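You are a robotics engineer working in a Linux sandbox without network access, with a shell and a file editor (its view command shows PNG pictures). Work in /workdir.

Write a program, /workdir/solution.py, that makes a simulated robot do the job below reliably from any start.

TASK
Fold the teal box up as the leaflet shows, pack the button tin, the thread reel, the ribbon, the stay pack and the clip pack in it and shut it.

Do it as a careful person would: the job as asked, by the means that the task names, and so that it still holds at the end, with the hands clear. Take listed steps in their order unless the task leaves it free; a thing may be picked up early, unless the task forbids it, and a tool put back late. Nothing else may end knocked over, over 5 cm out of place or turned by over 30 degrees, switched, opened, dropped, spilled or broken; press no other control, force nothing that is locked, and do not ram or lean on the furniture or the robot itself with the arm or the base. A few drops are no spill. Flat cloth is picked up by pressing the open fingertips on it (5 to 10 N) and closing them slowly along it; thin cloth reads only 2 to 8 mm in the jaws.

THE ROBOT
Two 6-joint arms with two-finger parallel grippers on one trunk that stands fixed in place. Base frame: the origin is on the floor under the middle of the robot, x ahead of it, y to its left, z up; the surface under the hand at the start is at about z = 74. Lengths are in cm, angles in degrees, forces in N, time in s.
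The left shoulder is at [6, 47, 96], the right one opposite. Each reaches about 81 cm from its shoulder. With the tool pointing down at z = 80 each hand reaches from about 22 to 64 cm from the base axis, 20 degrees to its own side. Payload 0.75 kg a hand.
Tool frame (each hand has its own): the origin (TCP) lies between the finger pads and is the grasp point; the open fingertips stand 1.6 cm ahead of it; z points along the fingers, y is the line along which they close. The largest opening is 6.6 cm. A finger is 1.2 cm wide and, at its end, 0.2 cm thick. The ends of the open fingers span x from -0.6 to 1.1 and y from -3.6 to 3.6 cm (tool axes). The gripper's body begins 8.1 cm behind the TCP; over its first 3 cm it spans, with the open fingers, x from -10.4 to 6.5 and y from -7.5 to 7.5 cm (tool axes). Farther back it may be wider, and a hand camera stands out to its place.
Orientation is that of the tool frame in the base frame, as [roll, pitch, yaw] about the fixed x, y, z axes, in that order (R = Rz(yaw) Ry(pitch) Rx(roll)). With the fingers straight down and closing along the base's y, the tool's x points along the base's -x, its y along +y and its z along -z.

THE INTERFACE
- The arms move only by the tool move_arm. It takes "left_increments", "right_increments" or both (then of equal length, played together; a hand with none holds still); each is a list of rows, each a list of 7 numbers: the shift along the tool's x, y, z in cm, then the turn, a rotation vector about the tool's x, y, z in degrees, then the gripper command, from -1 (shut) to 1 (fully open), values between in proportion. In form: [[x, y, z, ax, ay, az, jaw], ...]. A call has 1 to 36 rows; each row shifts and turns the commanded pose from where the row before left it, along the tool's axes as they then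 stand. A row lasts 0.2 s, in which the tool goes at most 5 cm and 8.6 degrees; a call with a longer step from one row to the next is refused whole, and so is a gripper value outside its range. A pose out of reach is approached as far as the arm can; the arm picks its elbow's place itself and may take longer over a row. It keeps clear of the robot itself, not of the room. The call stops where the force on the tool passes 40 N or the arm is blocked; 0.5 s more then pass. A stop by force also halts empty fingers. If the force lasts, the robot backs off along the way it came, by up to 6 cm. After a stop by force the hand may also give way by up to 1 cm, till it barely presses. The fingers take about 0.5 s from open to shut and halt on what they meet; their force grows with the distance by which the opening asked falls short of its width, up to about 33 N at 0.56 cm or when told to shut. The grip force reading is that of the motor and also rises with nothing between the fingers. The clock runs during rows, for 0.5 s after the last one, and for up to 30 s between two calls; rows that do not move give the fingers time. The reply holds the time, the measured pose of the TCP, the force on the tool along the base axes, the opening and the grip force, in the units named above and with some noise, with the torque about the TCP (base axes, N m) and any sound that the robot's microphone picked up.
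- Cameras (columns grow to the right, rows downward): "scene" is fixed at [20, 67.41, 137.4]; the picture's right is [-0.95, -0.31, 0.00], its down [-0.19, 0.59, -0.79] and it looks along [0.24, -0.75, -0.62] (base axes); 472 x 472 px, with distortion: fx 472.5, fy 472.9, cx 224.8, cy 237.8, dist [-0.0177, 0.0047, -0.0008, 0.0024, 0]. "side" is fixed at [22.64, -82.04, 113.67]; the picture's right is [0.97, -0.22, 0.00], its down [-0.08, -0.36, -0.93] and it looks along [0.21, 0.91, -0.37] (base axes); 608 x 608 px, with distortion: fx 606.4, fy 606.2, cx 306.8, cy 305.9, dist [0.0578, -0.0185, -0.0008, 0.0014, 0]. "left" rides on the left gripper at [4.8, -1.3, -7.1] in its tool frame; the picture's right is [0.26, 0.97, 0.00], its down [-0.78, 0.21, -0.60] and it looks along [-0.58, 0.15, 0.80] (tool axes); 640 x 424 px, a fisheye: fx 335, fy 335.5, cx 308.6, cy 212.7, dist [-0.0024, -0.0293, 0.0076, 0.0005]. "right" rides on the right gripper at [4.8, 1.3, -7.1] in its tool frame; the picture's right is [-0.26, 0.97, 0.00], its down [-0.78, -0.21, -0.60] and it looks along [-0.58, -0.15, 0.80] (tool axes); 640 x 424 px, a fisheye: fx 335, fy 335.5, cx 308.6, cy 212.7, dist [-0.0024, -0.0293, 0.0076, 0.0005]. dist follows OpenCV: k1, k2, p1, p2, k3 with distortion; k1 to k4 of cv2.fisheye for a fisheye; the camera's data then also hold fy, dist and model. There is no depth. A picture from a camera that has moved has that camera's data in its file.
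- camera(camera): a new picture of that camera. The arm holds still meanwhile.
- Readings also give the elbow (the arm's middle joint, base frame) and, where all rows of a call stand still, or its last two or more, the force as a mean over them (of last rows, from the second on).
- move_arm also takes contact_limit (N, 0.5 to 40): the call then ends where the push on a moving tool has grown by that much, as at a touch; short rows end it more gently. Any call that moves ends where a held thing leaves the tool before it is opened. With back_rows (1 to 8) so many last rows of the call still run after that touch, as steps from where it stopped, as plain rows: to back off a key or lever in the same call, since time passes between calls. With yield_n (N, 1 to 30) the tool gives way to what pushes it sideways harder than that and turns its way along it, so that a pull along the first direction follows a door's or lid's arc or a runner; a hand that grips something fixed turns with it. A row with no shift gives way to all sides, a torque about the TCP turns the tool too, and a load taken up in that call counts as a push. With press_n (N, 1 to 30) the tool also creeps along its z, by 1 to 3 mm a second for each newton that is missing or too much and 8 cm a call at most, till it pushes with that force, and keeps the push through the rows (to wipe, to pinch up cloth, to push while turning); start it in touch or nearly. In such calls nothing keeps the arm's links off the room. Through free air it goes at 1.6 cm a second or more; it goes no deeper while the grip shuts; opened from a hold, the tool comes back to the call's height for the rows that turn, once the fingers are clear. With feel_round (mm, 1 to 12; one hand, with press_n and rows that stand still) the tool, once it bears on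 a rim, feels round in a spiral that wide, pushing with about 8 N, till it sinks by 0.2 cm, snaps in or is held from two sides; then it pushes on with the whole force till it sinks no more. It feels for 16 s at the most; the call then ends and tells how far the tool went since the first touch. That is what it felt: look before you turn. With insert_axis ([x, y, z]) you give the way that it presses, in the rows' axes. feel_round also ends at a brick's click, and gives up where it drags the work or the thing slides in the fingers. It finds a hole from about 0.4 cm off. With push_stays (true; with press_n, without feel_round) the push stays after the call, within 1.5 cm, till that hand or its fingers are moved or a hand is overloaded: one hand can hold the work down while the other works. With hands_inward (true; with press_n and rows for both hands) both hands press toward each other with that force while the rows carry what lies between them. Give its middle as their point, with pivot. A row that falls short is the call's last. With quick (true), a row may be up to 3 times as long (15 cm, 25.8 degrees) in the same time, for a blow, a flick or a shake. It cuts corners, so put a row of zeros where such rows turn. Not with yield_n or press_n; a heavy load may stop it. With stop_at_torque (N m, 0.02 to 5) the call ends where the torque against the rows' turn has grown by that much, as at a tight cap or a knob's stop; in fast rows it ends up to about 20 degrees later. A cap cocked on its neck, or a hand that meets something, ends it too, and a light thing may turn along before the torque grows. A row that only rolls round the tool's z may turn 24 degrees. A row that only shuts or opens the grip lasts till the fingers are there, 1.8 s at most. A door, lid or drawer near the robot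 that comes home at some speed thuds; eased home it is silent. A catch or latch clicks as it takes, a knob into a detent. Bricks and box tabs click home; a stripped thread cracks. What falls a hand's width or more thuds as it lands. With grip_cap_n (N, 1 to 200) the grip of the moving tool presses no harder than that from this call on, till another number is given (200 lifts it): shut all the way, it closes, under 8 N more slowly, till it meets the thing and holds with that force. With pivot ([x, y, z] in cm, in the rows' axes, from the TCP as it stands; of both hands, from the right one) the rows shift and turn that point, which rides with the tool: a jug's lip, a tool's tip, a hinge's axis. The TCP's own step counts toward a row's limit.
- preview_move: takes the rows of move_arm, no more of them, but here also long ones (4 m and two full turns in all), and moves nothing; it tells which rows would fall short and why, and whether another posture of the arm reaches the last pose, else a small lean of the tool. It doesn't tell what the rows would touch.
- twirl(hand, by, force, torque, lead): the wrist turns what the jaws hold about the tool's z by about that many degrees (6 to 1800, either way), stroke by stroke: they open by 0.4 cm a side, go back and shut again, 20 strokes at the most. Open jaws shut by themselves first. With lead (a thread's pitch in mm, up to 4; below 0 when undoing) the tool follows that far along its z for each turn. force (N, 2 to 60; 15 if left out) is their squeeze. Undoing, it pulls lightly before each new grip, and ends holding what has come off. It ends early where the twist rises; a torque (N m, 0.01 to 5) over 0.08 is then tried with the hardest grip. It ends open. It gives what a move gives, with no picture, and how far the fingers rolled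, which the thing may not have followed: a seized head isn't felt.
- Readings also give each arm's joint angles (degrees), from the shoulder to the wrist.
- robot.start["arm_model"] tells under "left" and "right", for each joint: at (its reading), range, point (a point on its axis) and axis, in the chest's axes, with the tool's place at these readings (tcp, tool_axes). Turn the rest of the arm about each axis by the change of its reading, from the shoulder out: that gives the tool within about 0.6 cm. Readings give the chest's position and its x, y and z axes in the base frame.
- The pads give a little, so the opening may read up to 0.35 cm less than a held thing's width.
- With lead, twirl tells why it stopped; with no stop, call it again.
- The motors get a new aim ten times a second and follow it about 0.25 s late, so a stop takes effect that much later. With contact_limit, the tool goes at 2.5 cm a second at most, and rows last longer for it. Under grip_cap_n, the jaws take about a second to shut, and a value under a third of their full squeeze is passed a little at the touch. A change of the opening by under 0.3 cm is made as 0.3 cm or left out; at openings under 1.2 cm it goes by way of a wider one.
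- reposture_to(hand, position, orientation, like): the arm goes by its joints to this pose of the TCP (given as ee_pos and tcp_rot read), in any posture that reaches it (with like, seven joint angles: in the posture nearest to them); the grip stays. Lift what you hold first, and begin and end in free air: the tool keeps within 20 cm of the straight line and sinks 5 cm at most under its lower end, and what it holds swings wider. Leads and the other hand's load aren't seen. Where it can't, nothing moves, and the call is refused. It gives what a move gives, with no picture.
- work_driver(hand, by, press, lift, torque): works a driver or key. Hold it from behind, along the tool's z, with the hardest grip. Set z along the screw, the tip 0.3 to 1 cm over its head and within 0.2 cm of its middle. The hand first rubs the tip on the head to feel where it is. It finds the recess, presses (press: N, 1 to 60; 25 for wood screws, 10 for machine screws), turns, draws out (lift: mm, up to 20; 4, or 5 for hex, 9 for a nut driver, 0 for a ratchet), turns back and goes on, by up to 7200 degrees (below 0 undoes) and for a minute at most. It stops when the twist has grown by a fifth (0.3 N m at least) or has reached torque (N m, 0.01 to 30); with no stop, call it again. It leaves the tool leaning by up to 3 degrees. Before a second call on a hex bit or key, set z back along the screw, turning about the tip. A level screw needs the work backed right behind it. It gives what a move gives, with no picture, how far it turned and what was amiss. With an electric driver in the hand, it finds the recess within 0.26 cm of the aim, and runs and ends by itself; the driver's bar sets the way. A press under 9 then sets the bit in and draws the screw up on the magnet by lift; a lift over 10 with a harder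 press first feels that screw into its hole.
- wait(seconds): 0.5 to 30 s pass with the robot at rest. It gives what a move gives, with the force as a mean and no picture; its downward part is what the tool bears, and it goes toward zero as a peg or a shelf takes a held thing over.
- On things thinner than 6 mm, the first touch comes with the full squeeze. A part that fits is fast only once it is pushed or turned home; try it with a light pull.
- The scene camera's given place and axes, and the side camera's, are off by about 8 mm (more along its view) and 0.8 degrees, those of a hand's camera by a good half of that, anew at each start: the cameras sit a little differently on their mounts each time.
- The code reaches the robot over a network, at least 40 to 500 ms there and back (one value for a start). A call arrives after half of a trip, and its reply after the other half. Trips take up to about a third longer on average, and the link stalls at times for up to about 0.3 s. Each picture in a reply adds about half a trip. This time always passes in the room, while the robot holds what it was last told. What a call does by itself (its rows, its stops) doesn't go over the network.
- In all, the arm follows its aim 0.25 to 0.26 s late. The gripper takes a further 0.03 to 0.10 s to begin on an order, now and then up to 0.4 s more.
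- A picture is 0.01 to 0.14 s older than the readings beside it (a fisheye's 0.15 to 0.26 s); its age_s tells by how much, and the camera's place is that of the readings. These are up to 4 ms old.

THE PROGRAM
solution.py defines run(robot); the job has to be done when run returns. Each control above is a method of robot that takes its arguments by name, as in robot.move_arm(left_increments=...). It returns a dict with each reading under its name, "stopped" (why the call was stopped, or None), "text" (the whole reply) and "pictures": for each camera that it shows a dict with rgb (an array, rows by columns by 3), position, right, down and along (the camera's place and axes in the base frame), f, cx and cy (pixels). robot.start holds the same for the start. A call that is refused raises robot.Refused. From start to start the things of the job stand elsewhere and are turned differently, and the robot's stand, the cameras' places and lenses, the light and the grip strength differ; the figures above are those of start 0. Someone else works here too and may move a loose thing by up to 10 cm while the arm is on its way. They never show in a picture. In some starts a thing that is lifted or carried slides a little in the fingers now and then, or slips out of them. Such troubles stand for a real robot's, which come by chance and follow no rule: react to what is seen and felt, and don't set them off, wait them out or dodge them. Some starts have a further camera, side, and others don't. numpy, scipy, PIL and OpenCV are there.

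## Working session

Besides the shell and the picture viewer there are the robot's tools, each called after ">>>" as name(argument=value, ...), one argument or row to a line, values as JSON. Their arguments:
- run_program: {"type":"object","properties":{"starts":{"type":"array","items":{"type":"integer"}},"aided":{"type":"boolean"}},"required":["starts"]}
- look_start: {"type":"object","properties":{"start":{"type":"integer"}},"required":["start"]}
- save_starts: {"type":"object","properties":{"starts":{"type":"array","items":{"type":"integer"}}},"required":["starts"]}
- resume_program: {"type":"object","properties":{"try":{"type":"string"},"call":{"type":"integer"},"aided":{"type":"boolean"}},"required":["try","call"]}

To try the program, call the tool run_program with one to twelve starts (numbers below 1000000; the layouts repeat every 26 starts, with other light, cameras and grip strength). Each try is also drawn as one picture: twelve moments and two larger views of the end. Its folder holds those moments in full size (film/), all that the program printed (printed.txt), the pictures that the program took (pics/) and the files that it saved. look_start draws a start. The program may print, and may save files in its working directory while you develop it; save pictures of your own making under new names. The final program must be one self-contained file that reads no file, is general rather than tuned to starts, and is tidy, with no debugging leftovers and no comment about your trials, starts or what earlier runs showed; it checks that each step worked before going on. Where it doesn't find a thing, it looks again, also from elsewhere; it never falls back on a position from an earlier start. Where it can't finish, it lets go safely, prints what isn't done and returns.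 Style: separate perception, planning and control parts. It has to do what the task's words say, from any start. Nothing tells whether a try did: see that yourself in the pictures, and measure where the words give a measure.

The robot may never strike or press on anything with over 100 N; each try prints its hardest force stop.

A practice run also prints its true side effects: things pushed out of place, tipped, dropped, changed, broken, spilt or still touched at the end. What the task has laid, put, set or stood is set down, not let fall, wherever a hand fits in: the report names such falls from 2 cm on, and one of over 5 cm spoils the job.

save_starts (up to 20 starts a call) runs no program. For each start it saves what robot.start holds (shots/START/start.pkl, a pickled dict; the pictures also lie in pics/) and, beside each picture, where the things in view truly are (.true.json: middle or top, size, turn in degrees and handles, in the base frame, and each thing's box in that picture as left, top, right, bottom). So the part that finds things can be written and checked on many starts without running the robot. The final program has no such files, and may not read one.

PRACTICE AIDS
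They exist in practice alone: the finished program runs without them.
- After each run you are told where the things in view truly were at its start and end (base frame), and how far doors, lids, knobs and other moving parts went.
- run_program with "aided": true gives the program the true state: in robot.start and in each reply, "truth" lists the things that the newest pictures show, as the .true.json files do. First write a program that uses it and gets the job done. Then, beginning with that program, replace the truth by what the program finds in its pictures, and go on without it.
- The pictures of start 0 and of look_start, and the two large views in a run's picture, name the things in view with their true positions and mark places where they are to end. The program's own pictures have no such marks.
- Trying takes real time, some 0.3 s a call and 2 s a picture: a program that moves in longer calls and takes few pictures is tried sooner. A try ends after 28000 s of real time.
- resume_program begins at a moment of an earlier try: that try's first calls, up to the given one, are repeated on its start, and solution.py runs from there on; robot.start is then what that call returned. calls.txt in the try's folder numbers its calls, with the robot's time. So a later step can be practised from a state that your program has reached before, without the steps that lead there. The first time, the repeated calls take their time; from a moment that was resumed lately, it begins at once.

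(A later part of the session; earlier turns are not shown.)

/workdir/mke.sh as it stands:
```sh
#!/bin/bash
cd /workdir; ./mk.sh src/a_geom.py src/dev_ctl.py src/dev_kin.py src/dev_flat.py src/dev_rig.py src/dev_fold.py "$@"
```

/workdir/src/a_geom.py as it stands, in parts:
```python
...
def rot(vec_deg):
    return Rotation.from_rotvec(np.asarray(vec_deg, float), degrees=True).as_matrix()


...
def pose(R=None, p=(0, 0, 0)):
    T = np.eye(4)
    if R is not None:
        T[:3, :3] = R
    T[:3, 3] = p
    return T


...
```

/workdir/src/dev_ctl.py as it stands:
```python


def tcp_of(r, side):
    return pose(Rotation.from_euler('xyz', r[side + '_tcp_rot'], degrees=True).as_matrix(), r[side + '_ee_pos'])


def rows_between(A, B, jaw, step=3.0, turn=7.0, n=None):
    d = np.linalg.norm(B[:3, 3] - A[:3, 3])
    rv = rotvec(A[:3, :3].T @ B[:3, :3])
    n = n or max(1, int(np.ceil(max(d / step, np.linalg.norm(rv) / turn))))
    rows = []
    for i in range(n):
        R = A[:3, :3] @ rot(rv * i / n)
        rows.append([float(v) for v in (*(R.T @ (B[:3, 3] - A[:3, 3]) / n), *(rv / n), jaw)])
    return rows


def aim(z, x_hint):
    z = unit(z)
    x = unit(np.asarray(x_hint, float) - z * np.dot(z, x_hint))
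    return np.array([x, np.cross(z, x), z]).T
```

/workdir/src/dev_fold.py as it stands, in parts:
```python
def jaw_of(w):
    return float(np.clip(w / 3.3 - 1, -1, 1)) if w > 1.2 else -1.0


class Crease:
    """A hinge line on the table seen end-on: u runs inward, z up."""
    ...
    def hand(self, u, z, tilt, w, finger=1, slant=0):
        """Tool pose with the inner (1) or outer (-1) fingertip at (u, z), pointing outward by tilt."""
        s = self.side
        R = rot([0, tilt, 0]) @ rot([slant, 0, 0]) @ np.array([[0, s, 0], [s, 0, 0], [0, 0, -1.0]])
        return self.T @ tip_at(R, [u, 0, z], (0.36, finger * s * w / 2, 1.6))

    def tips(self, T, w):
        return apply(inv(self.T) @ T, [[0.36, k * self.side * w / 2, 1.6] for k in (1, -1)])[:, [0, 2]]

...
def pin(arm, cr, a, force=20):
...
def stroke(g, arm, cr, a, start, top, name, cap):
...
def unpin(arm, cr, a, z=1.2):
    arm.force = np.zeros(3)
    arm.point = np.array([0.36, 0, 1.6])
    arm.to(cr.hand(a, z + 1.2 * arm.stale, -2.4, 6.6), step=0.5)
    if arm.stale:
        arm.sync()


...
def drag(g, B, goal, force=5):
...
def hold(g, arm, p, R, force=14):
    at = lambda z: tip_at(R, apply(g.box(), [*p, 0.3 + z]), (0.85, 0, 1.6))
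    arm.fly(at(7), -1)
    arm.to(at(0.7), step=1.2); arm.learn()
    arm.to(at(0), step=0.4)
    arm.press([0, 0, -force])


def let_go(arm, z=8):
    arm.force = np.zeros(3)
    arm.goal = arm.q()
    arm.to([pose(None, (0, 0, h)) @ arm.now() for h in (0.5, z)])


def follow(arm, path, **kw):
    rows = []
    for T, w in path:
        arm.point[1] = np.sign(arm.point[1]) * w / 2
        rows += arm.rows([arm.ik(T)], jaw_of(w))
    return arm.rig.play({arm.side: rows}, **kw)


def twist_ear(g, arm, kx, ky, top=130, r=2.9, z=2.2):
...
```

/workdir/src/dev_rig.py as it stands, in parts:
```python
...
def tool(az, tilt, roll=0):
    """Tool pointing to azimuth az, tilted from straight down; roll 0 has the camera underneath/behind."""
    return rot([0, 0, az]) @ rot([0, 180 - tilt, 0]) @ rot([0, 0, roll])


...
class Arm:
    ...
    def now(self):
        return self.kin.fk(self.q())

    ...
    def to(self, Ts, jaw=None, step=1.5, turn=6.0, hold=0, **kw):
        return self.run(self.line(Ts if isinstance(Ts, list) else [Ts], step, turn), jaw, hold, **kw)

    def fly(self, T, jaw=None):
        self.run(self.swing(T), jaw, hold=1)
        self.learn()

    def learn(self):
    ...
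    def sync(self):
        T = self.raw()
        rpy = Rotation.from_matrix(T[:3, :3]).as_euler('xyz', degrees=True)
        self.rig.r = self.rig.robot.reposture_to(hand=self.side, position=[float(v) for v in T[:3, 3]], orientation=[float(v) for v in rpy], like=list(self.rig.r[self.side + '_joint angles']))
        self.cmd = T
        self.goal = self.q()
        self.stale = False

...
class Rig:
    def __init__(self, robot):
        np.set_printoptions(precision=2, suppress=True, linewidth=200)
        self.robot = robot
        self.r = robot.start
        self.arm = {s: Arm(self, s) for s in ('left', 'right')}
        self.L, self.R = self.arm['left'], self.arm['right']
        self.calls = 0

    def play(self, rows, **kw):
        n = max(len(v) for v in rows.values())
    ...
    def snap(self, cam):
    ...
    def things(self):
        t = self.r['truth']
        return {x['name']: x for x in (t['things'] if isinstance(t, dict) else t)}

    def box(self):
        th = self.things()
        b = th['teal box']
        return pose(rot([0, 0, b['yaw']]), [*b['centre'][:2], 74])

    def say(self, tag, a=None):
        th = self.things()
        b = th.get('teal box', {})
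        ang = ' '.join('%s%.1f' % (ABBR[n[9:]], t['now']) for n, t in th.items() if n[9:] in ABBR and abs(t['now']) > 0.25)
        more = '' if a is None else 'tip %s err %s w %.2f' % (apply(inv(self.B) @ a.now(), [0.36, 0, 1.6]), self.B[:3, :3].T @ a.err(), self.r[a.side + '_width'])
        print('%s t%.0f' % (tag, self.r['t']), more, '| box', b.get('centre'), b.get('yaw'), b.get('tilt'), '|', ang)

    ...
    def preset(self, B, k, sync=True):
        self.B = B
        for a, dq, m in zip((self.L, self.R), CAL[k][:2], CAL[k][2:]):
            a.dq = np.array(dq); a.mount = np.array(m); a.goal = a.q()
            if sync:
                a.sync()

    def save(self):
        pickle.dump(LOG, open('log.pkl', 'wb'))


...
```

```bash
cd /workdir; cat >> src/dev_fold.py <<'E'


def angles(g, *names):
    return [g.things().get('teal box ' + n, {}).get('now') for n in names]


def front_state(g, arm, cr):
    th = g.things()['teal box']
    w = g.r[arm.side + '_width']
    print('   FW/WT/IW', angles(g, 'front wall', 'wall top', 'inner wall'), 'ears', angles(g, 'left front ear', 'right front ear'), 'sides', angles(g, 'left side', 'right side'), 'BW', angles(g, 'back wall'),
          th['centre'], th['yaw'], th.get('tilt'), cr.tips(arm.now(), w).ravel(), 'w', w, g.r[arm.side + '_gripper_force'], g.r['t'])


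def lift_inner(g, arm):
    for _ in range(3):
        cr = Crease(g.box(), (0, -12.5), (0, 1), 4.55, 1)
        wt, iw = angles(g, 'wall top', 'inner wall')
        r = wt + iw
        if r > 11:
            break
        if not _:
            arm.fly(cr.hand(1.5, 7, -2, 6.6), 1)
        pin(arm, cr, 1.5, 24)
        stroke(g, arm, cr, 1.5, r, r + 42, 'inner wall', 17 if r < 3 else 10)
        unpin(arm, cr, 1.5)
        front_state(g, arm, cr)
    unpin(arm, cr, 1.5, 7)


def raise_front(g, arm, chunk=4):
    cr = Crease(g.box(), (0, -7.66), (0, 1), 9.4, 1)
    arm.fly(cr.hand(-11, 5, -40, 6.6, -1), 1)
    arm.to(cr.hand(-10.5, 0.7, -40, 6.6, -1)); arm.learn()
    path = [(cr.hand(u, 0.2, -40, 6.6, -1), 6.6) for u in (-10.2, -9.7, -9.2, -8.7)]
    for al in np.arange(5, 101, 5):
        r = np.interp(al, [0, 25, 60], [8.7, 7.7, 7.4])
        w = np.interp(al, [15, 50], [6.6, 3])
        path.append((cr.hand(-r * np.cos(np.radians(al)), 0.15 + r * np.sin(np.radians(al)), -40, w, -1), w))
    for i in range(0, len(path), chunk):
        follow(arm, path[i:i + chunk])
        front_state(g, arm, cr)
    follow(arm, path[-2:11:-1])
    arm.to(cr.hand(-10, 9, -40, 3, -1))
    front_state(g, arm, cr)
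E
cat > exp/e13.py <<'E'

def work(g):
    L, R = g.L, g.R
    g.preset(g.box(), 1)
    drag(g, g.box(), pose(rot([0, 0, -20]), [40, 2.5, 74])); g.say('dragged')
    hold(g, L, (0, 17), tool(-75, 25, 0))
    twist_ear(g, R, -1, -1)
    twist_ear(g, R, 1, -1)
    print('calls', g.calls)
    lift_inner(g, R)
    R.fly(Crease(g.box(), (0, -7.66), (0, 1), 9.4, 1).hand(-11, 8, -40, 6.6, -1), 1)
    let_go(L)
    g.snap('scene')
    print('calls', g.calls)
    hold(g, L, (0, 0.5), g.box()[:3, :3] @ tool(-90, 42, 0), 22)
    raise_front(g, R)
    g.snap('scene'); g.snap('right')
E
./mke.sh exp/e13.py; python3 -c "import solution"; tail -3 runs/028_start1/calls.txt
```

```text
74 150.1 s camera
75 150.4 s camera
76 152.5 s move_arm
```

>>> resume_program(
  try="028_start1",
  call=76,
  aided=true,
)

```text
start 1: the program ran to its end; ended at 211 s after 27 calls; force stops 0; side effects: trim box lid is still touched; picture: runs/029_start1/film.png
truly, at the start (base frame, cm): teal box middle [39.9, 4.3, 74.1], turned -2.0 degrees; button tin middle [37.5, -25.6, 75.9], turned -111.0 degrees; teal box inside top [39.9, 4.5, 74.3], turned -2.0 degrees; thread reel middle [34.4, -33.7, 76.3], turned -111.0 degrees; ribbon middle [45.5, -28.7, 75.7], turned -111.0 degrees; stay pack middle [42.6, -36.6, 75.8], turned -21.0 degrees; clip pack middle [52.6, -33.8, 75.9], turned -111.0 degrees; teal box left front ear middle [27.6, -5.4, 74.1], turned to -0.0 degrees (shut 90.0, open 0.0); teal box left side middle [28.0, 4.7, 74.1], turned to 0.0 degrees (shut 90.0, open 0.0); teal box front wall middle [39.5, -5.6, 74.1], turned to -0.0 degrees (shut 90.0, open 0.0); teal box wall top middle [39.4, -8.2, 74.1], turned to -0.0 degrees (shut 90.0, open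 0.0); teal box inner wall middle [39.3, -10.7, 74.1], turned to 0.0 degrees (shut 90.0, open 0.0); teal box left back ear middle [28.3, 14.6, 74.1], turned to 0.0 degrees (shut 90.0, open 0.0); trim board middle [44.0, -32.6, 74.4], turned -111.0 degrees; teal box back wall middle [40.2, 14.2, 74.1], turned to -0.0 degrees (shut 90.0, open 0.0); teal box right front ear middle [51.4, -6.3, 74.1], turned to -0.0 degrees (shut 90.0, open 0.0)
truly, at the end (base frame, cm): teal box middle [39.8, 4.0, 74.2], turned -13.0 degrees; button tin middle [37.5, -25.6, 75.9], turned -111.0 degrees; teal box inside top [39.8, 4.2, 74.3], turned -13.0 degrees; thread reel middle [34.4, -33.7, 76.3], turned -111.0 degrees; ribbon middle [45.5, -28.7, 75.7], turned -111.0 degrees; stay pack middle [42.6, -36.6, 75.8], turned -21.0 degrees; clip pack middle [52.6, -33.8, 75.9], turned -111.0 degrees; teal box lid middle [44.2, 22.9, 74.1], turned to 0.3 degrees (shut 90.0, open 0.0); teal box back wall middle [42.0, 13.7, 74.2], turned to -0.4 degrees (shut 90.0, open 0.0); teal box right front ear middle [45.4, -6.1, 77.1], turned to 65.1 degrees (shut 90.0, open 0.0); teal box left lid wing middle [33.7, 25.6, 74.2], turned to 0.1 degrees (shut 90.0, open 0.0); teal box lid flap middle [46.3, 31.6, 74.2], turned to 0.0 degrees (shut 90.0, open 0.0); teal box right lid wing middle [54.9, 20.6, 74.2], turned to 0.1 degrees (shut 90.0, open 0.0); teal box left back ear middle [33.8, 14.0, 77.0], turned to 66.0 degrees (shut 90.0, open 0.0); teal box right side middle [49.8, 1.7, 76.3], turned to 72.8 degrees (shut 90.0, open 0.0); teal box right back ear middle [49.6, 10.3, 77.0], turned to 65.8 degrees (shut 90.0, open 0.0)
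truly, parts that move: teal box left front ear turns from 90 (shut) to 0 (open) degrees: -0 at the start, -6.2 to 128.7 on the way, 65.2 at the end; teal box left side turns from 90 (shut) to 0 (open) degrees: 0 at the start, 0 to 137.6 on the way, 73.7 at the end; teal box front wall turns from 90 (shut) to 0 (open) degrees: -0 at the start, -2.2 to 0.4 on the way, 0.4 at the end; teal box wall top turns from 90 (shut) to 0 (open) degrees: -0 at the start, -0.1 to 0.5 on the way, 0 at the end; teal box inner wall turns from 90 (shut) to 0 (open) degrees: 0 at the start, 0 to 1.2 on the way, 0 at the end; teal box left back ear turns from 90 (shut) to 0 (open) degrees: 0 at the start, -6.2 to 130.4 on the way, 66 at the end; teal box back wall turns from 90 (shut) to 0 (open) degrees: -0 at the start, -1.1 to 0.5 on the way, -0.4 at the end; teal box right front ear turns from 90 (shut) to 0 (open) degrees: -0 at the start, -1.3 to 128.5 on the way, 65.1 at the end
drag err [array([-0.44, -0.36,  0.07]), array([ 0.07, -0.  ,  0.07])]
dragged t170  | box [39.8, 4.2, 74.2] -13.0 0 | RBE65.8 LFE-0.3 RFE-1.2
   left front ear [0.9, 89.1] [39.7, 4.2, 74.2] -14.0 w 0.2 err [ 0.02 -0.05 -0.06] q2 83 182.6
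   left front ear [64.5, 89.7] [39.7, 4.2, 74.2] -14.0 w 0.2 err [ 0.23 -0.05  0.04] q2 76 185.2
   left front ear [128.7, 88.9] [39.7, 4.1, 74.3] -13.0 w 0.2 err [0.36 0.07 0.16] q2 67 187.8
   left front ear [69.7, 89.3] [39.7, 4.1, 74.2] -13.0 w 0.2 err [ 0.36 -0.08 -0.07] q2 76 190.3
   left front ear [65.2, 73.7] [39.7, 4.1, 74.2] -13.0 w 3.0 err [ 0.22 -0.11 -0.1 ] q2 74 193.5
   right front ear [0.8, 89.8] [39.9, 4.1, 74.2] -13.0 w 0.2 err [ 0.13 -0.05 -0.02] q2 52 200.1
   right front ear [64.7, 90.1] [39.9, 4.1, 74.2] -13.0 w 0.2 err [0.   0.06 0.02] q2 52 202.7
   right front ear [128.5, 89.9] [39.8, 4.0, 74.2] -13.0 w 0.2 err [-0.13  0.18  0.02] q2 35 205.2
   right front ear [68.6, 89.9] [39.8, 4.0, 74.2] -13.0 w 0.2 err [-0.17  0.03 -0.01] q2 52 207.8
   right front ear [65.1, 72.8] [39.8, 4.0, 74.2] -13.0 w 3.0 err [-0.12  0.1  -0.1 ] q2 46 210.7
calls 25
Traceback (most recent call last):
  File "solution.py", line 507, in run
    work(g)
    ~~~~^^^
  File "solution.py", line 755, in work
    lift_inner(g, R)
    ~~~~~~~~~~^^^^^^
  File "solution.py", line 719, in lift_inner
    r = wt + iw
        ~~~^~~~
TypeError: unsupported operand type(s) for +: 'NoneType' and 'NoneType'
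```

```bash
cd /workdir; python3 - <<'E'
p='src/dev_rig.py'; s=open(p).read()
s=s.replace("""        return {x['name']: x for x in (t['things'] if isinstance(t, dict) else t)}""","""        self.seen.update({x['name']: x for x in (t['things'] if isinstance(t, dict) else t)})
        return self.seen""")
s=s.replace("        self.calls = 0\n","        self.calls = 0\n        self.seen = {}\n")
s=s.replace("""    def save(self):""","""    def resume(self):
        self.preset(self.box(), 1, sync=False)
        for a in (self.L, self.R):
            if a.now()[2, 3] < 80:
                a.to(pose(None, (0, 0, 7)) @ a.now())
            a.sync()

    def save(self):""")
open(p,'w').write(s)
p='src/dev_fold.py'; s=open(p).read()
s=s.replace("""        wt, iw = angles(g, 'wall top', 'inner wall')
        r = wt + iw
        if r > 11:
            break
        if not _:
            arm.fly(cr.hand(1.5, 7, -2, 6.6), 1)
""","""        if not _:
            arm.fly(cr.hand(1.5, 9, -2, 6.6), 1)
            g.snap(arm.side)
        wt, iw = angles(g, 'wall top', 'inner wall')
        r = wt + iw
        if r > 11:
            break
""")
open(p,'w').write(s)
p='exp/e13.py'; s=open(p).read()
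i=s.index("    g.preset"); j=s.index("    lift_inner")
s=s[:i]+"    g.resume()\n"+s[j:]
s=s.replace("    let_go(L)\n","")
open(p,'w').write(s)
E
./mke.sh exp/e13.py; python3 -c "import solution"; tail -3 runs/029_start1/calls.txt
```

```text
101 207.8 s move_arm
102 209.1 s move_arm
103 210.7 s move_arm
```

>>> resume_program(
  try="029_start1",
  call=103,
  aided=true,
)

```text
start 1: the program ran to its end; ended at 236 s after 15 calls; force stops 0; side effects: trim box front is still touched; trim box inner is still touched; picture: runs/030_start1/film.png
truly, at the start (base frame, cm): teal box middle [39.9, 4.3, 74.1], turned -2.0 degrees; button tin middle [37.5, -25.6, 75.9], turned -111.0 degrees; teal box inside top [39.9, 4.5, 74.3], turned -2.0 degrees; thread reel middle [34.4, -33.7, 76.3], turned -111.0 degrees; ribbon middle [45.5, -28.7, 75.7], turned -111.0 degrees; stay pack middle [42.6, -36.6, 75.8], turned -21.0 degrees; clip pack middle [52.6, -33.8, 75.9], turned -111.0 degrees; teal box left front ear middle [27.6, -5.4, 74.1], turned to -0.0 degrees (shut 90.0, open 0.0); teal box left side middle [28.0, 4.7, 74.1], turned to 0.0 degrees (shut 90.0, open 0.0); teal box front wall middle [39.5, -5.6, 74.1], turned to -0.0 degrees (shut 90.0, open 0.0); teal box wall top middle [39.4, -8.2, 74.1], turned to -0.0 degrees (shut 90.0, open 0.0); teal box inner wall middle [39.3, -10.7, 74.1], turned to 0.0 degrees (shut 90.0, open 0.0); teal box left back ear middle [28.3, 14.6, 74.1], turned to 0.0 degrees (shut 90.0, open 0.0); trim board middle [44.0, -32.6, 74.4], turned -111.0 degrees; teal box back wall middle [40.2, 14.2, 74.1], turned to -0.0 degrees (shut 90.0, open 0.0); teal box right front ear middle [51.4, -6.3,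 74.1], turned to -0.0 degrees (shut 90.0, open 0.0)
truly, at the end (base frame, cm): teal box middle [40.0, 5.1, 74.2], turned -13.0 degrees; button tin middle [37.5, -25.6, 75.9], turned -111.0 degrees; teal box inside top [40.0, 5.3, 74.3], turned -13.0 degrees; thread reel middle [34.4, -33.7, 76.3], turned -111.0 degrees; ribbon middle [45.5, -28.7, 75.7], turned -111.0 degrees; stay pack middle [42.6, -36.6, 75.8], turned -21.0 degrees; clip pack middle [52.6, -33.8, 75.9], turned -111.0 degrees; teal box inner wall middle [36.8, -8.8, 76.0], turned to 33.6 degrees (shut 90.0, open 0.0); teal box wall top middle [37.2, -7.1, 74.2], turned to 14.3 degrees (shut 90.0, open 0.0); teal box front wall middle [37.7, -4.5, 74.1], turned to -0.1 degrees (shut 90.0, open 0.0); teal box lid middle [44.3, 24.0, 74.2], turned to -0.0 degrees (shut 90.0, open 0.0); teal box right front ear middle [45.7, -5.0, 77.1], turned to 64.7 degrees (shut 90.0, open 0.0); teal box left front ear middle [30.5, -1.4, 77.0], turned to 64.9 degrees (shut 90.0, open 0.0); teal box back wall middle [42.2, 14.8, 74.2], turned to -0.0 degrees (shut 90.0, open 0.0); teal box left back ear middle [34.0, 15.1, 77.0], turned to 65.8 degrees (shut 90.0, open 0.0); teal box right back ear middle [49.8, 11.5, 77.0], turned to 65.6 degrees (shut 90.0, open 0.0)
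truly, parts that move: teal box left front ear turns from 90 (shut) to 0 (open) degrees: -0 at the start, -0.3 to 128.7 on the way, 64.9 at the end; teal box left side turns from 90 (shut) to 0 (open) degrees: 0 at the start, 0 to 89.7 on the way, 73.7 at the end; teal box front wall turns from 90 (shut) to 0 (open) degrees: -0 at the start, -0.1 to 0.4 on the way, -0.1 at the end; teal box wall top turns from 90 (shut) to 0 (open) degrees: -0 at the start, -0.1 to 14.3 on the way, 14.3 at the end; teal box inner wall turns from 90 (shut) to 0 (open) degrees: 0 at the start, 0 to 33.6 on the way, 33.6 at the end; teal box left back ear turns from 90 (shut) to 0 (open) degrees: 0 at the start, 0 to 66.2 on the way, 65.8 at the end; teal box back wall turns from 90 (shut) to 0 (open) degrees: -0 at the start, -1.1 to 0.1 on the way, -0 at the end; teal box right front ear turns from 90 (shut) to 0 (open) degrees: -0 at the start, -1.2 to 128.5 on the way, 64.7 at the end
  inner wall a 1.5 w0 6.06/5.91 f16 0.2 -> tilt 30 w 5.67/4.32 f0 ang 42/6.5 [0.67 0.47] kept 6.5 [40.1, 5.3] -13.0 227.3
   FW/WT/IW [-0.1, 0.0, 6.5] ears [64.9, 64.7] sides [None, 72.8] BW [0.0] [40.1, 5.3, 74.2] -13.0 0 [ 1.44  1.35 -5.15  1.04] w 6.6 0.0 228.4
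   !! 235.8 ['right hand out of reach, approached as far as the arm can: row 11 (row 11: joint 2 at its end (1 is at the shoulder); short by 0.3 cm and 2.0 degrees)']
    ~~~~^^^
  File "solution.py", line 760, in work
    lift_inner(g, R)
    ~~~~~~~~~~^^^^^^
  File "solution.py", line 735, in lift_inner
    stroke(g, arm, cr, 1.5, r, r + 42, 'inner wall', 17 if r < 3 else 10)
    ~~~~~~^^^^^^^^^^^^^^^^^^^^^^^^^^^^^^^^^^^^^^^^^^^^^^^^^^^^^^^^^^^^^^^
  File "solution.py", line 600, in stroke
    follow(arm, path)
    ~~~~~~^^^^^^^^^^^
  File "solution.py", line 689, in follow
    return arm.rig.play({arm.side: rows}, **kw)
           ~~~~~~~~~~~~^^^^^^^^^^^^^^^^^^^^^^^^
  File "solution.py", line 430, in play
    raise ValueError('short')
ValueError: short
```

```bash
cd /workdir; python3 - <<'E'
p='exp/e13.py'; s=open(p).read()
s=s.replace("    g.resume()\n    lift_inner(g, R)\n","    g.preset(g.box(), 1, sync=False)\n    R.to(pose(None, (-1, -2, 1.5)) @ R.now(), 1, hold=3, step=0.5)\n    g.resume()\n")
open(p,'w').write(s)
E
./mke.sh exp/e13.py; python3 -c "import solution"; cat exp/e13.py; tail -3 runs/030_start1/calls.txt
```

```text
def work(g):
    L, R = g.L, g.R
    g.preset(g.box(), 1, sync=False)
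    R.to(pose(None, (-1, -2, 1.5)) @ R.now(), 1, hold=3, step=0.5)
    g.resume()
    R.fly(Crease(g.box(), (0, -7.66), (0, 1), 9.4, 1).hand(-11, 8, -40, 6.6, -1), 1)
    g.snap('scene')
    print('calls', g.calls)
    hold(g, L, (0, 0.5), g.box()[:3, :3] @ tool(-90, 42, 0), 22)
    raise_front(g, R)
    g.snap('scene'); g.snap('right')
116 231.3 s move_arm
117 232.8 s move_arm
118 235.8 s move_arm
```

>>> resume_program(
  try="030_start1",
  call=118,
  aided=true,
)

```text
start 1: the program ran to its end; ended at 273 s after 22 calls; force stops 0; side effects: trim box is still touched; picture: runs/031_start1/film.png
truly, at the start (base frame, cm): teal box middle [39.9, 4.3, 74.1], turned -2.0 degrees; button tin middle [37.5, -25.6, 75.9], turned -111.0 degrees; teal box inside top [39.9, 4.5, 74.3], turned -2.0 degrees; thread reel middle [34.4, -33.7, 76.3], turned -111.0 degrees; ribbon middle [45.5, -28.7, 75.7], turned -111.0 degrees; stay pack middle [42.6, -36.6, 75.8], turned -21.0 degrees; clip pack middle [52.6, -33.8, 75.9], turned -111.0 degrees; teal box left front ear middle [27.6, -5.4, 74.1], turned to -0.0 degrees (shut 90.0, open 0.0); teal box left side middle [28.0, 4.7, 74.1], turned to 0.0 degrees (shut 90.0, open 0.0); teal box front wall middle [39.5, -5.6, 74.1], turned to -0.0 degrees (shut 90.0, open 0.0); teal box wall top middle [39.4, -8.2, 74.1], turned to -0.0 degrees (shut 90.0, open 0.0); teal box inner wall middle [39.3, -10.7, 74.1], turned to 0.0 degrees (shut 90.0, open 0.0); teal box left back ear middle [28.3, 14.6, 74.1], turned to 0.0 degrees (shut 90.0, open 0.0); trim board middle [44.0, -32.6, 74.4], turned -111.0 degrees; teal box back wall middle [40.2, 14.2, 74.1], turned to -0.0 degrees (shut 90.0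, open 0.0); teal box right front ear middle [51.4, -6.3, 74.1], turned to -0.0 degrees (shut 90.0, open 0.0)
truly, at the end (base frame, cm): teal box middle [38.8, 3.5, 74.1], turned -14.0 degrees; button tin middle [37.5, -25.6, 75.9], turned -111.0 degrees; teal box inside top [38.9, 3.7, 74.3], turned -14.0 degrees; thread reel middle [34.4, -33.7, 76.3], turned -111.0 degrees; ribbon middle [45.5, -28.7, 75.7], turned -111.0 degrees; stay pack middle [42.6, -36.6, 75.8], turned -21.0 degrees; clip pack middle [52.6, -33.8, 75.9], turned -111.0 degrees; teal box inner wall middle [35.8, -8.7, 79.6], turned to 13.6 degrees (shut 90.0, open 0.0); teal box back wall middle [41.2, 13.2, 74.1], turned to 0.0 degrees (shut 90.0, open 0.0); teal box wall top middle [36.2, -7.3, 77.5], turned to 1.4 degrees (shut 90.0, open 0.0); teal box front wall middle [36.6, -5.5, 75.7], turned to 43.7 degrees (shut 90.0, open 0.0); teal box left side middle [28.6, 6.0, 76.2], turned to 66.4 degrees (shut 90.0, open 0.0); teal box right side middle [49.1, 1.0, 76.2], turned to 65.8 degrees (shut 90.0, open 0.0); teal box left back ear middle [32.6, 13.6, 77.1], turned to 65.8 degrees (shut 90.0, open 0.0); teal box right back ear middle [49.0, 9.7, 77.1], turned to 65.6 degrees (shut 90.0, open 0.0); teal box left front ear middle [28.9, -2.8, 77.3], turned to 65.2 degrees (shut 90.0, open 0.0)
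truly, parts that move: teal box left front ear turns from 90 (shut) to 0 (open) degrees: -0 at the start, -0 to 94.5 on the way, 65.2 at the end; teal box left side turns from 90 (shut) to 0 (open) degrees: 0 at the start, 0 to 73.6 on the way, 66.4 at the end; teal box front wall turns from 90 (shut) to 0 (open) degrees: -0 at the start, -0.1 to 90.7 on the way, 43.7 at the end; teal box wall top turns from 90 (shut) to 0 (open) degrees: -0 at the start, -0.1 to 14.3 on the way, 1.4 at the end; teal box inner wall turns from 90 (shut) to 0 (open) degrees: 0 at the start, 0 to 33.5 on the way, 13.6 at the end; teal box left back ear turns from 90 (shut) to 0 (open) degrees: 0 at the start, 0 to 66 on the way, 65.8 at the end; teal box back wall turns from 90 (shut) to 0 (open) degrees: -0 at the start, -0.4 to -0 on the way, 0 at the end; teal box right front ear turns from 90 (shut) to 0 (open) degrees: -0 at the start, -0 to 94.7 on the way, 65 at the end
calls 4
   FW/WT/IW [0.4, 0.2, 11.4] ears [64.9, 64.7] sides [73.6, 72.8] BW [0.0] [38.8, 3.5, 74.1] -14.0 0 [-3.57  4.44 -8.61  0.17] w 6.6 0.0 258.8
   FW/WT/IW [10.4, 6.0, 19.7] ears [64.9, 64.7] sides [73.6, 72.8] BW [0.0] [38.8, 3.5, 74.1] -14.0 0 [-2.81  6.56 -7.61  2.57] w 6.24 0.8 260.8
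   FW/WT/IW [25.2, 9.1, 23.5] ears [64.9, 64.7] sides [73.6, 72.8] BW [0.0] [38.8, 3.5, 74.1] -14.0 0 [-2.68  7.56 -6.13  4.68] w 4.49 1.6 262.7
   FW/WT/IW [49.1, 8.0, 21.9] ears [70.0, 69.6] sides [68.6, 68.1] BW [0.0] [38.8, 3.5, 74.1] -14.0 0 [-1.56  8.52 -3.84  6.61] w 2.97 0.9 264.4
   FW/WT/IW [69.9, 8.0, 21.8] ears [80.2, 80.0] sides [66.4, 65.8] BW [0.0] [38.8, 3.5, 74.1] -14.0 0 [ 0.94  9.3  -1.33  7.39] w 2.97 0.6 266.0
   FW/WT/IW [90.7, 7.1, 21.2] ears [94.5, 94.7] sides [66.4, 65.8] BW [0.0] [38.8, 3.5, 74.1] -14.0 0 [3.53 9.37 1.26 7.46] w 2.97 0.8 267.5
   FW/WT/IW [43.7, 1.4, 13.6] ears [65.2, 94.7] sides [66.4, 65.8] BW [0.0] [38.8, 3.5, 74.1] -14.0 0 [ -7.46  11.07 -10.17   8.81] w 3.53 0.1 272.6
```

```bash
cd /workdir; cat >> src/dev_fold.py <<'E'


def roll_front(g, arm, chunk=5):
    cr = Crease(g.box(), (0, -7.66), (0, 1), 9.4, 1)
    pol = lambda c, r, al: (c[0] - r * np.cos(np.radians(al)), c[1] + r * np.sin(np.radians(al)))
    arm.fly(cr.hand(-8, 8, -40, 3, -1), jaw_of(3))
    arm.to(cr.hand(*pol((0, 0.15), 7.3, 38), -40, 3, -1)); arm.learn()
    path = [(cr.hand(*pol((0, 0.15), 7.3, al), np.interp(al, [45, 100], [-40, -25]), 3, -1), 3) for al in np.arange(45, 101, 7.85)]
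    for al in np.arange(120, 171, 10):
        w = np.interp(al, [135, 170], [3, 0])
        path.append((cr.hand(*pol((0.33, 4.65), 3.0, al), np.interp(al, [110, 170], [-25, -10]), w, -1), w))
    u, z = pol((0.33, 4.65), 3.0, 170)
    for t, w in ((-5, 0), (0, 0), (0, 1.5), (0, 3), (0, 4.2)):
        path.append((cr.hand(u, z, t, w), w))
    for al in np.arange(180, 271, 10):
        u, z = pol((0.85, 4.65), 2.6, al)
        w = u + np.interp(al, [180, 210, 250, 270], [0.9, 0.4, 0.15, 0.15])
        path.append((cr.hand(u, z, 0, w), w))
    for i in range(0, len(path), chunk):
        follow(arm, path[i:i + chunk], grip_cap_n=200)
        front_state(g, arm, cr)
    g.snap('scene')
    follow(arm, [(cr.hand(u, z, 0, 1), 0)] * 3)
    front_state(g, arm, cr)
    follow(arm, [(cr.hand(u + 1, z, 0, 3), 3)] * 2 + [(cr.hand(u + 1, z + h, 0, 3), 3) for h in (1.5, 3, 4.5, 6)])
    front_state(g, arm, cr)
E
cat > exp/e14.py <<'E'

def work(g):
    L, R = g.L, g.R
    g.resume()
    L.to(pose(None, (0, 8, 3)) @ L.now())
    hold(g, L, (0, 16), g.box()[:3, :3] @ tool(-70, 30, 0), 20)
    roll_front(g, R)
    g.snap('scene'); g.snap('right')
E
./mke.sh exp/e14.py; python3 -c "import solution"; tail -2 runs/031_start1/calls.txt
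```

```text
139 272.8 s camera
140 273.1 s camera
```

>>> resume_program(
  try="031_start1",
  call=140,
  aided=true,
)

```text
start 1: the program ran to its end; ended at 303 s after 21 calls; force stops 0; side effects: trim box inner is still touched; trim box lid is still touched; picture: runs/032_start1/film.png
truly, at the start (base frame, cm): teal box middle [39.9, 4.3, 74.1], turned -2.0 degrees; button tin middle [37.5, -25.6, 75.9], turned -111.0 degrees; teal box inside top [39.9, 4.5, 74.3], turned -2.0 degrees; thread reel middle [34.4, -33.7, 76.3], turned -111.0 degrees; ribbon middle [45.5, -28.7, 75.7], turned -111.0 degrees; stay pack middle [42.6, -36.6, 75.8], turned -21.0 degrees; clip pack middle [52.6, -33.8, 75.9], turned -111.0 degrees; teal box left front ear middle [27.6, -5.4, 74.1], turned to -0.0 degrees (shut 90.0, open 0.0); teal box left side middle [28.0, 4.7, 74.1], turned to 0.0 degrees (shut 90.0, open 0.0); teal box front wall middle [39.5, -5.6, 74.1], turned to -0.0 degrees (shut 90.0, open 0.0); teal box wall top middle [39.4, -8.2, 74.1], turned to -0.0 degrees (shut 90.0, open 0.0); teal box inner wall middle [39.3, -10.7, 74.1], turned to 0.0 degrees (shut 90.0, open 0.0); teal box left back ear middle [28.3, 14.6, 74.1], turned to 0.0 degrees (shut 90.0, open 0.0); trim board middle [44.0, -32.6, 74.4], turned -111.0 degrees; teal box back wall middle [40.2, 14.2, 74.1], turned to -0.0 degrees (shut 90.0, open 0.0); teal box right front ear middle [51.4, -6.3, 74.1], turned to -0.0 degrees (shut 90.0, open 0.0)
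truly, at the end (base frame, cm): teal box middle [38.5, 4.4, 75.5], turned -14.0 degrees; button tin middle [37.5, -25.6, 75.9], turned -111.0 degrees; teal box inside top [38.6, 4.6, 75.6], turned -14.0 degrees; thread reel middle [34.4, -33.7, 76.3], turned -111.0 degrees; ribbon middle [45.5, -28.7, 75.7], turned -111.0 degrees; stay pack middle [42.6, -36.6, 75.8], turned -21.0 degrees; clip pack middle [52.6, -33.8, 75.9], turned -111.0 degrees; teal box inner wall middle [36.3, -4.5, 83.7], turned to 11.3 degrees (shut 90.0, open 0.0); teal box wall top middle [36.3, -4.3, 81.2], turned to 0.2 degrees (shut 90.0, open 0.0); teal box lid middle [43.2, 23.1, 74.1], turned to 4.0 degrees (shut 90.0, open 0.0); teal box front wall middle [36.5, -3.6, 78.7], turned to 66.5 degrees (shut 90.0, open 0.0); teal box back wall middle [40.9, 13.9, 74.3], turned to 3.8 degrees (shut 90.0, open 0.0); teal box right front ear middle [44.8, -4.9, 79.9], turned to 76.7 degrees (shut 90.0, open 0.0); teal box left front ear middle [28.7, -0.8, 79.8], turned to 77.0 degrees (shut 90.0, open 0.0); teal box left back ear middle [32.2, 14.9, 77.4], turned to 65.8 degrees (shut 90.0, open 0.0); teal box left lid wing middle [32.7, 26.0, 74.2], turned to 0.1 degrees (shut 90.0, open 0.0)
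truly, parts that move: teal box left front ear turns from 90 (shut) to 0 (open) degrees: -0 at the start, -0 to 146.5 on the way, 77 at the end; teal box left side turns from 90 (shut) to 0 (open) degrees: 0 at the start, 0 to 73.6 on the way, 66.4 at the end; teal box front wall turns from 90 (shut) to 0 (open) degrees: -0 at the start, -0.1 to 108.6 on the way, 66.5 at the end; teal box wall top turns from 90 (shut) to 0 (open) degrees: -0 at the start, -1.3 to 14.3 on the way, 0.2 at the end; teal box inner wall turns from 90 (shut) to 0 (open) degrees: 0 at the start, 0 to 33.5 on the way, 11.3 at the end; teal box left back ear turns from 90 (shut) to 0 (open) degrees: 0 at the start, 0 to 65.8 on the way, 65.8 at the end; teal box back wall turns from 90 (shut) to 0 (open) degrees: -0 at the start, -0 to 3.8 on the way, 3.8 at the end; teal box right front ear turns from 90 (shut) to 0 (open) degrees: -0 at the start, -0 to 145.9 on the way, 76.7 at the end
   FW/WT/IW [70.6, 1.6, 13.6] ears [80.4, 80.3] sides [66.4, 65.8] BW [1.1] [38.4, 4.2, 74.3] -14.0 1 [ 0.79  8.73 -1.75  7.2 ] w 2.97 0.8 289.6
   FW/WT/IW [98.2, 7.3, 19.3] ears [109.8, 109.4] sides [66.4, 65.8] BW [0.5] [38.4, 4.2, 74.2] -14.0 1 [4.77 8.   1.94 7.  ] w 3.0 1.2 291.3
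   FW/WT/IW [108.6, 6.6, 15.3] ears [146.5, 145.9] sides [66.4, 65.8] BW [-0.0] [38.4, 4.3, 74.1] -14.0 0 [4.86 7.18 3.42 7.  ] w 1.45 26.7 293.1
   FW/WT/IW [80.2, 1.9, 13.6] ears [84.4, 84.4] sides [66.4, 65.8] BW [-0.0] [38.4, 4.3, 74.2] -14.0 0 [ 3.39  4.87 -0.8   4.85] w 4.19 0.5 294.8
   FW/WT/IW [82.0, 1.2, 13.4] ears [85.3, 85.3] sides [66.4, 65.8] BW [-0.0] [38.4, 4.3, 74.1] -14.0 0 [ 2.36  2.78 -0.45  2.8 ] w 2.81 0.9 296.6
   FW/WT/IW [89.9, -1.3, 9.1] ears [90.1, 90.1] sides [66.4, 65.8] BW [-0.0] [38.5, 4.3, 74.2] -14.0 0 [0.37 2.07 0.17 2.07] w 0.2 27.1 298.1
   FW/WT/IW [89.7, -1.3, 9.1] ears [89.9, 89.9] sides [66.4, 65.8] BW [-0.0] [38.5, 4.3, 74.2] -14.0 0 [0.35 2.07 0.15 2.07] w 0.2 27.0 299.8
   FW/WT/IW [66.5, 0.2, 11.3] ears [77.0, 76.7] sides [66.4, 65.8] BW [3.8] [38.5, 4.4, 75.5] -14.0 8 [ 1.75  7.9  -1.25  7.92] w 3.0 0.1 302.0
```

```bash
cd /workdir; cat >> src/dev_fold.py <<'E'


def chain_point(fw, bend, s, off=0.0):
    """Point on the inner wall, s from its hinge and off outside of its mid-plane, in the front crease's frame."""
    d = lambda a: np.array([-np.cos(np.radians(a)), np.sin(np.radians(a))])
    return np.array([0, 0.15]) + 4.51 * d(fw) + 0.66 * d(fw + 0.38 * bend) + s * d(fw + bend) + off * d(fw + bend - 90)


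def twist_inner(g, arm, fw_low=12, top=27):
    cr = Crease(g.box(), (0, -7.66), (0, 1), 9.4, 1)
    fw, wt, iw = angles(g, 'front wall', 'wall top', 'inner wall')
    def at(fw, bend, s=2.2, slack=0):
        return cr.hand(*chain_point(fw, bend, s), fw + bend - 90 + slack, 0)
    b = wt + iw
    arm.fly(at(fw, b, 7), jaw_of(3.5))
    arm.to(at(fw, b))
    arm.to(at(fw, b), -1, hold=1, grip_cap_n=200)
    front_state(g, arm, cr)
    end = 90 + top - 6 - fw_low
    for k0, k1 in ((0, 0.5), (0.5, 1)):
        arm.to([at(fw + (fw_low - fw) * k, b + (end - b) * k, slack=6 * min(1, 3 * k)) for k in np.linspace(k0, k1, 6)[1:]], turn=5)
        front_state(g, arm, cr)
    rest = 0.586 * end - 15
    arm.to([at(fw_low + (fw - 5 - fw_low) * k, end + (rest - end) * k, slack=6 * (1 - k)) for k in np.linspace(0, 1, 8)[1:]], turn=5)
    front_state(g, arm, cr)
    arm.to(at(fw - 5, rest, 2.6), jaw_of(3.5), step=0.2)
    arm.to(at(fw - 5, rest, 7))
    front_state(g, arm, cr)


def roll_front(g, arm, chunk=4):
    cr = Crease(g.box(), (0, -7.66), (0, 1), 9.4, 1)
    fw, wt, iw = angles(g, 'front wall', 'wall top', 'inner wall')
    b = wt + iw
    u, z = chain_point(fw, b, 2.8, 1.2)
    arm.fly(cr.hand(u - 2, z + 4, -30, 6.6), 1)
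    arm.to(cr.hand(u, z, -30, 6.6)); arm.learn()
    path = []
    keys = np.array([[fw, b, -30, 6.6], [58, 80, -25, 6.6], [62, 108, -15, 6.0]])
    for k in np.linspace(0, 2, 13)[1:]:
        f, bb, t, w = [np.interp(k, [0, 1, 2], c) for c in keys.T]
        path.append((cr.hand(*chain_point(f, bb, 2.8, 0.2), t, w), w))
    keys = np.array([[62, 108, -15], [80, 110, -10], [88, 135, -3], [90, 180, 0]])
    for k in np.r_[np.linspace(0, 2, 11)[1:], np.linspace(2, 3, 7)[1:]]:
        f, bb, t = [np.interp(k, [0, 1, 2, 3], c) for c in keys.T]
        p = chain_point(f, bb, 2.8, 0.15)
        ws = np.arange(0.9, 6.6, 0.02)
        o = p - ws[:, None] * [np.cos(np.radians(t)), -np.sin(np.radians(t))] - [0, 0.15]
        gap = -o[:, 0] * np.sin(np.radians(f)) - o[:, 1] * np.cos(np.radians(f))
        w = ws[np.argmin(abs(gap - 0.15))]
        path.append((cr.hand(*p, t, w), w))
    for i in range(0, len(path), chunk):
        follow(arm, path[i:i + chunk], grip_cap_n=200)
        front_state(g, arm, cr)
    g.snap('scene')
    u, z = p
    follow(arm, [(cr.hand(u, z, 0, 1), 0)] * 3)
    front_state(g, arm, cr)
    follow(arm, [(cr.hand(u + 1.5, z, 0, 4), 4)] * 2 + [(cr.hand(u + 1.5, z + h, 0, 4), 4) for h in (1.5, 3, 4.5, 6)])
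    front_state(g, arm, cr)
E
sed -i 's/^    roll_front(g, R)/    twist_inner(g, R)\n    print(g.calls)\n    roll_front(g, R)/' exp/e14.py
python3 - <<'E'
p='/workdir/src/dev_fold.py'; s=open(p).read()
i=s.index("def front_state"); j=s.index("def lift_inner")
s=s[:i]+'''def front_state(g, arm, cr):
    th = g.things()['teal box']
    w = g.r[arm.side + '_width']
    print(*angles(g, 'front wall', 'wall top', 'inner wall'), 'ears', *angles(g, 'left front ear', 'right front ear'), 'sides', *angles(g, 'left side', 'right side'),
          '|', *th['centre'], th['yaw'], cr.tips(arm.now(), w)[0], 'w', w, g.r[arm.side + '_gripper_force'])


'''+s[j:]
i=s.index("def roll_front"); j=s.index("def chain_point")
s=s[:i]+s[j:]
open(p,'w').write(s)
E
./mke.sh exp/e14.py; python3 -c "import solution"
```

```text
(no output)
```

>>> resume_program(
  try="031_start1",
  call=140,
  aided=true,
)

```text
start 1: the program ran to its end; ended at 321 s after 30 calls; force stops 0; side effects: trim box lid is still touched; picture: runs/033_start1/film.png
truly, at the start (base frame, cm): teal box middle [39.9, 4.3, 74.1], turned -2.0 degrees; button tin middle [37.5, -25.6, 75.9], turned -111.0 degrees; teal box inside top [39.9, 4.5, 74.3], turned -2.0 degrees; thread reel middle [34.4, -33.7, 76.3], turned -111.0 degrees; ribbon middle [45.5, -28.7, 75.7], turned -111.0 degrees; stay pack middle [42.6, -36.6, 75.8], turned -21.0 degrees; clip pack middle [52.6, -33.8, 75.9], turned -111.0 degrees; teal box left front ear middle [27.6, -5.4, 74.1], turned to -0.0 degrees (shut 90.0, open 0.0); teal box left side middle [28.0, 4.7, 74.1], turned to 0.0 degrees (shut 90.0, open 0.0); teal box front wall middle [39.5, -5.6, 74.1], turned to -0.0 degrees (shut 90.0, open 0.0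); teal box wall top middle [39.4, -8.2, 74.1], turned to -0.0 degrees (shut 90.0, open 0.0); teal box inner wall middle [39.3, -10.7, 74.1], turned to 0.0 degrees (shut 90.0, open 0.0); teal box left back ear middle [28.3, 14.6, 74.1], turned to 0.0 degrees (shut 90.0, open 0.0); trim board middle [44.0, -32.6, 74.4], turned -111.0 degrees; teal box back wall middle [40.2, 14.2, 74.1], turned to -0.0 degrees (shut 90.0, open 0.0); teal box right front ear middle [51.4, -6.3, 74.1], turned to -0.0 degrees (shut 90.0, open 0.0)
truly, at the end (base frame, cm): teal box middle [38.6, 4.2, 74.2], turned -14.0 degrees; button tin middle [37.5, -25.6, 75.9], turned -111.0 degrees; teal box inside top [38.6, 4.3, 74.3], turned -14.0 degrees; thread reel middle [34.4, -33.7, 76.3], turned -111.0 degrees; ribbon middle [45.5, -28.7, 75.7], turned -111.0 degrees; stay pack middle [42.6, -36.6, 75.8], turned -21.0 degrees; clip pack middle [52.6, -33.8, 75.9], turned -111.0 degrees; teal box inner wall middle [36.3, -4.9, 80.7], turned to 43.0 degrees (shut 90.0, open 0.0); teal box lid middle [43.3, 22.9, 74.1], turned to 0.0 degrees (shut 90.0, open 0.0); teal box wall top middle [36.1, -5.6, 78.4], turned to 9.5 degrees (shut 90.0, open 0.0); teal box back wall middle [41.0, 13.8, 74.1], turned to -0.0 degrees (shut 90.0, open 0.0); teal box front wall middle [36.4, -4.4, 76.1], turned to 59.3 degrees (shut 90.0, open 0.0); teal box right front ear middle [44.6, -5.2, 77.5], turned to 84.2 degrees (shut 90.0, open 0.0); teal box left front ear middle [28.8, -1.2, 77.5], turned to 84.2 degrees (shut 90.0, open 0.0); teal box left lid wing middle [32.8, 25.9, 74.2], turned to 0.1 degrees (shut 90.0, open 0.0); teal box left back ear middle [32.3, 14.4, 77.2], turned to 65.8 degrees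 (shut 90.0, open 0.0)
truly, parts that move: teal box left front ear turns from 90 (shut) to 0 (open) degrees: -0 at the start, -0 to 146.3 on the way, 84.2 at the end; teal box left side turns from 90 (shut) to 0 (open) degrees: 0 at the start, 0 to 66.4 on the way, 66.4 at the end; teal box front wall turns from 90 (shut) to 0 (open) degrees: -0 at the start, -0 to 105.3 on the way, 59.3 at the end; teal box wall top turns from 90 (shut) to 0 (open) degrees: -0 at the start, -0 to 14 on the way, 9.5 at the end; teal box inner wall turns from 90 (shut) to 0 (open) degrees: 0 at the start, 0 to 83.3 on the way, 43 at the end; teal box left back ear turns from 90 (shut) to 0 (open) degrees: 0 at the start, 0 to 65.8 on the way, 65.8 at the end; teal box back wall turns from 90 (shut) to 0 (open) degrees: -0 at the start, -0 to -0 on the way, -0 at the end; teal box right front ear turns from 90 (shut) to 0 (open) degrees: -0 at the start, -0 to 145.2 on the way, 84.2 at the end
44.7 1.3 12.7 ears 65.3 64.9 sides 66.4 65.8 | 38.5 4.1 74.2 -14.0 [-4.63  5.77] w 0.2 27.2
36.0 12.3 38.7 ears 65.2 65.0 sides 66.4 65.8 | 38.5 4.1 74.2 -14.0 [-4.    5.56] w 0.2 26.8
19.8 11.1 83.3 ears 65.2 65.0 sides 66.4 65.8 | 38.5 4.1 74.2 -14.0 [-3.63  4.11] w 0.2 27.3
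38.4 1.6 41.5 ears 65.2 65.0 sides 66.4 65.8 | 38.5 4.1 74.2 -14.0 [-4.17  5.65] w 0.2 27.1
38.5 1.4 41.4 ears 65.2 65.0 sides 66.4 65.8 | 38.5 4.1 74.2 -14.0 [-3.28 10.77] w 3.5 0.1
14
59.8 2.7 49.1 ears 74.7 74.5 sides 66.4 65.8 | 38.5 4.1 74.2 -14.0 [-1.96  6.83] w 6.57 0.0
74.0 5.2 61.7 ears 82.1 82.2 sides 66.4 65.8 | 38.5 4.1 74.2 -14.0 [0.18 6.6 ] w 6.6 0.1
82.7 6.1 66.1 ears 94.5 94.7 sides 66.4 65.8 | 38.5 4.1 74.1 -14.0 [1.26 6.36] w 6.01 0.3
93.6 7.1 69.5 ears 114.0 114.3 sides 66.4 65.8 | 38.5 4.1 74.1 -14.0 [2.47 5.85] w 3.33 0.4
98.0 12.0 64.7 ears 121.9 122.2 sides 66.4 65.8 | 38.5 4.1 74.1 -14.0 [2.96 5.64] w 2.87 0.1
98.2 14.0 64.1 ears 123.6 126.6 sides 66.4 65.8 | 38.5 4.1 74.1 -14.0 [3.06 5.58] w 2.38 0.1
98.0 13.1 66.1 ears 124.2 126.6 sides 66.4 65.8 | 38.5 4.1 74.1 -14.0 [2.87 5.56] w 1.72 26.7
105.3 11.0 61.6 ears 146.3 145.2 sides 66.4 65.8 | 38.6 4.2 74.1 -14.0 [1.95 5.34] w 0.0 21.2
77.5 10.8 47.8 ears 86.3 86.3 sides 66.4 65.8 | 38.6 4.2 74.2 -14.0 [2.19 8.37] w 3.99 0.0
```

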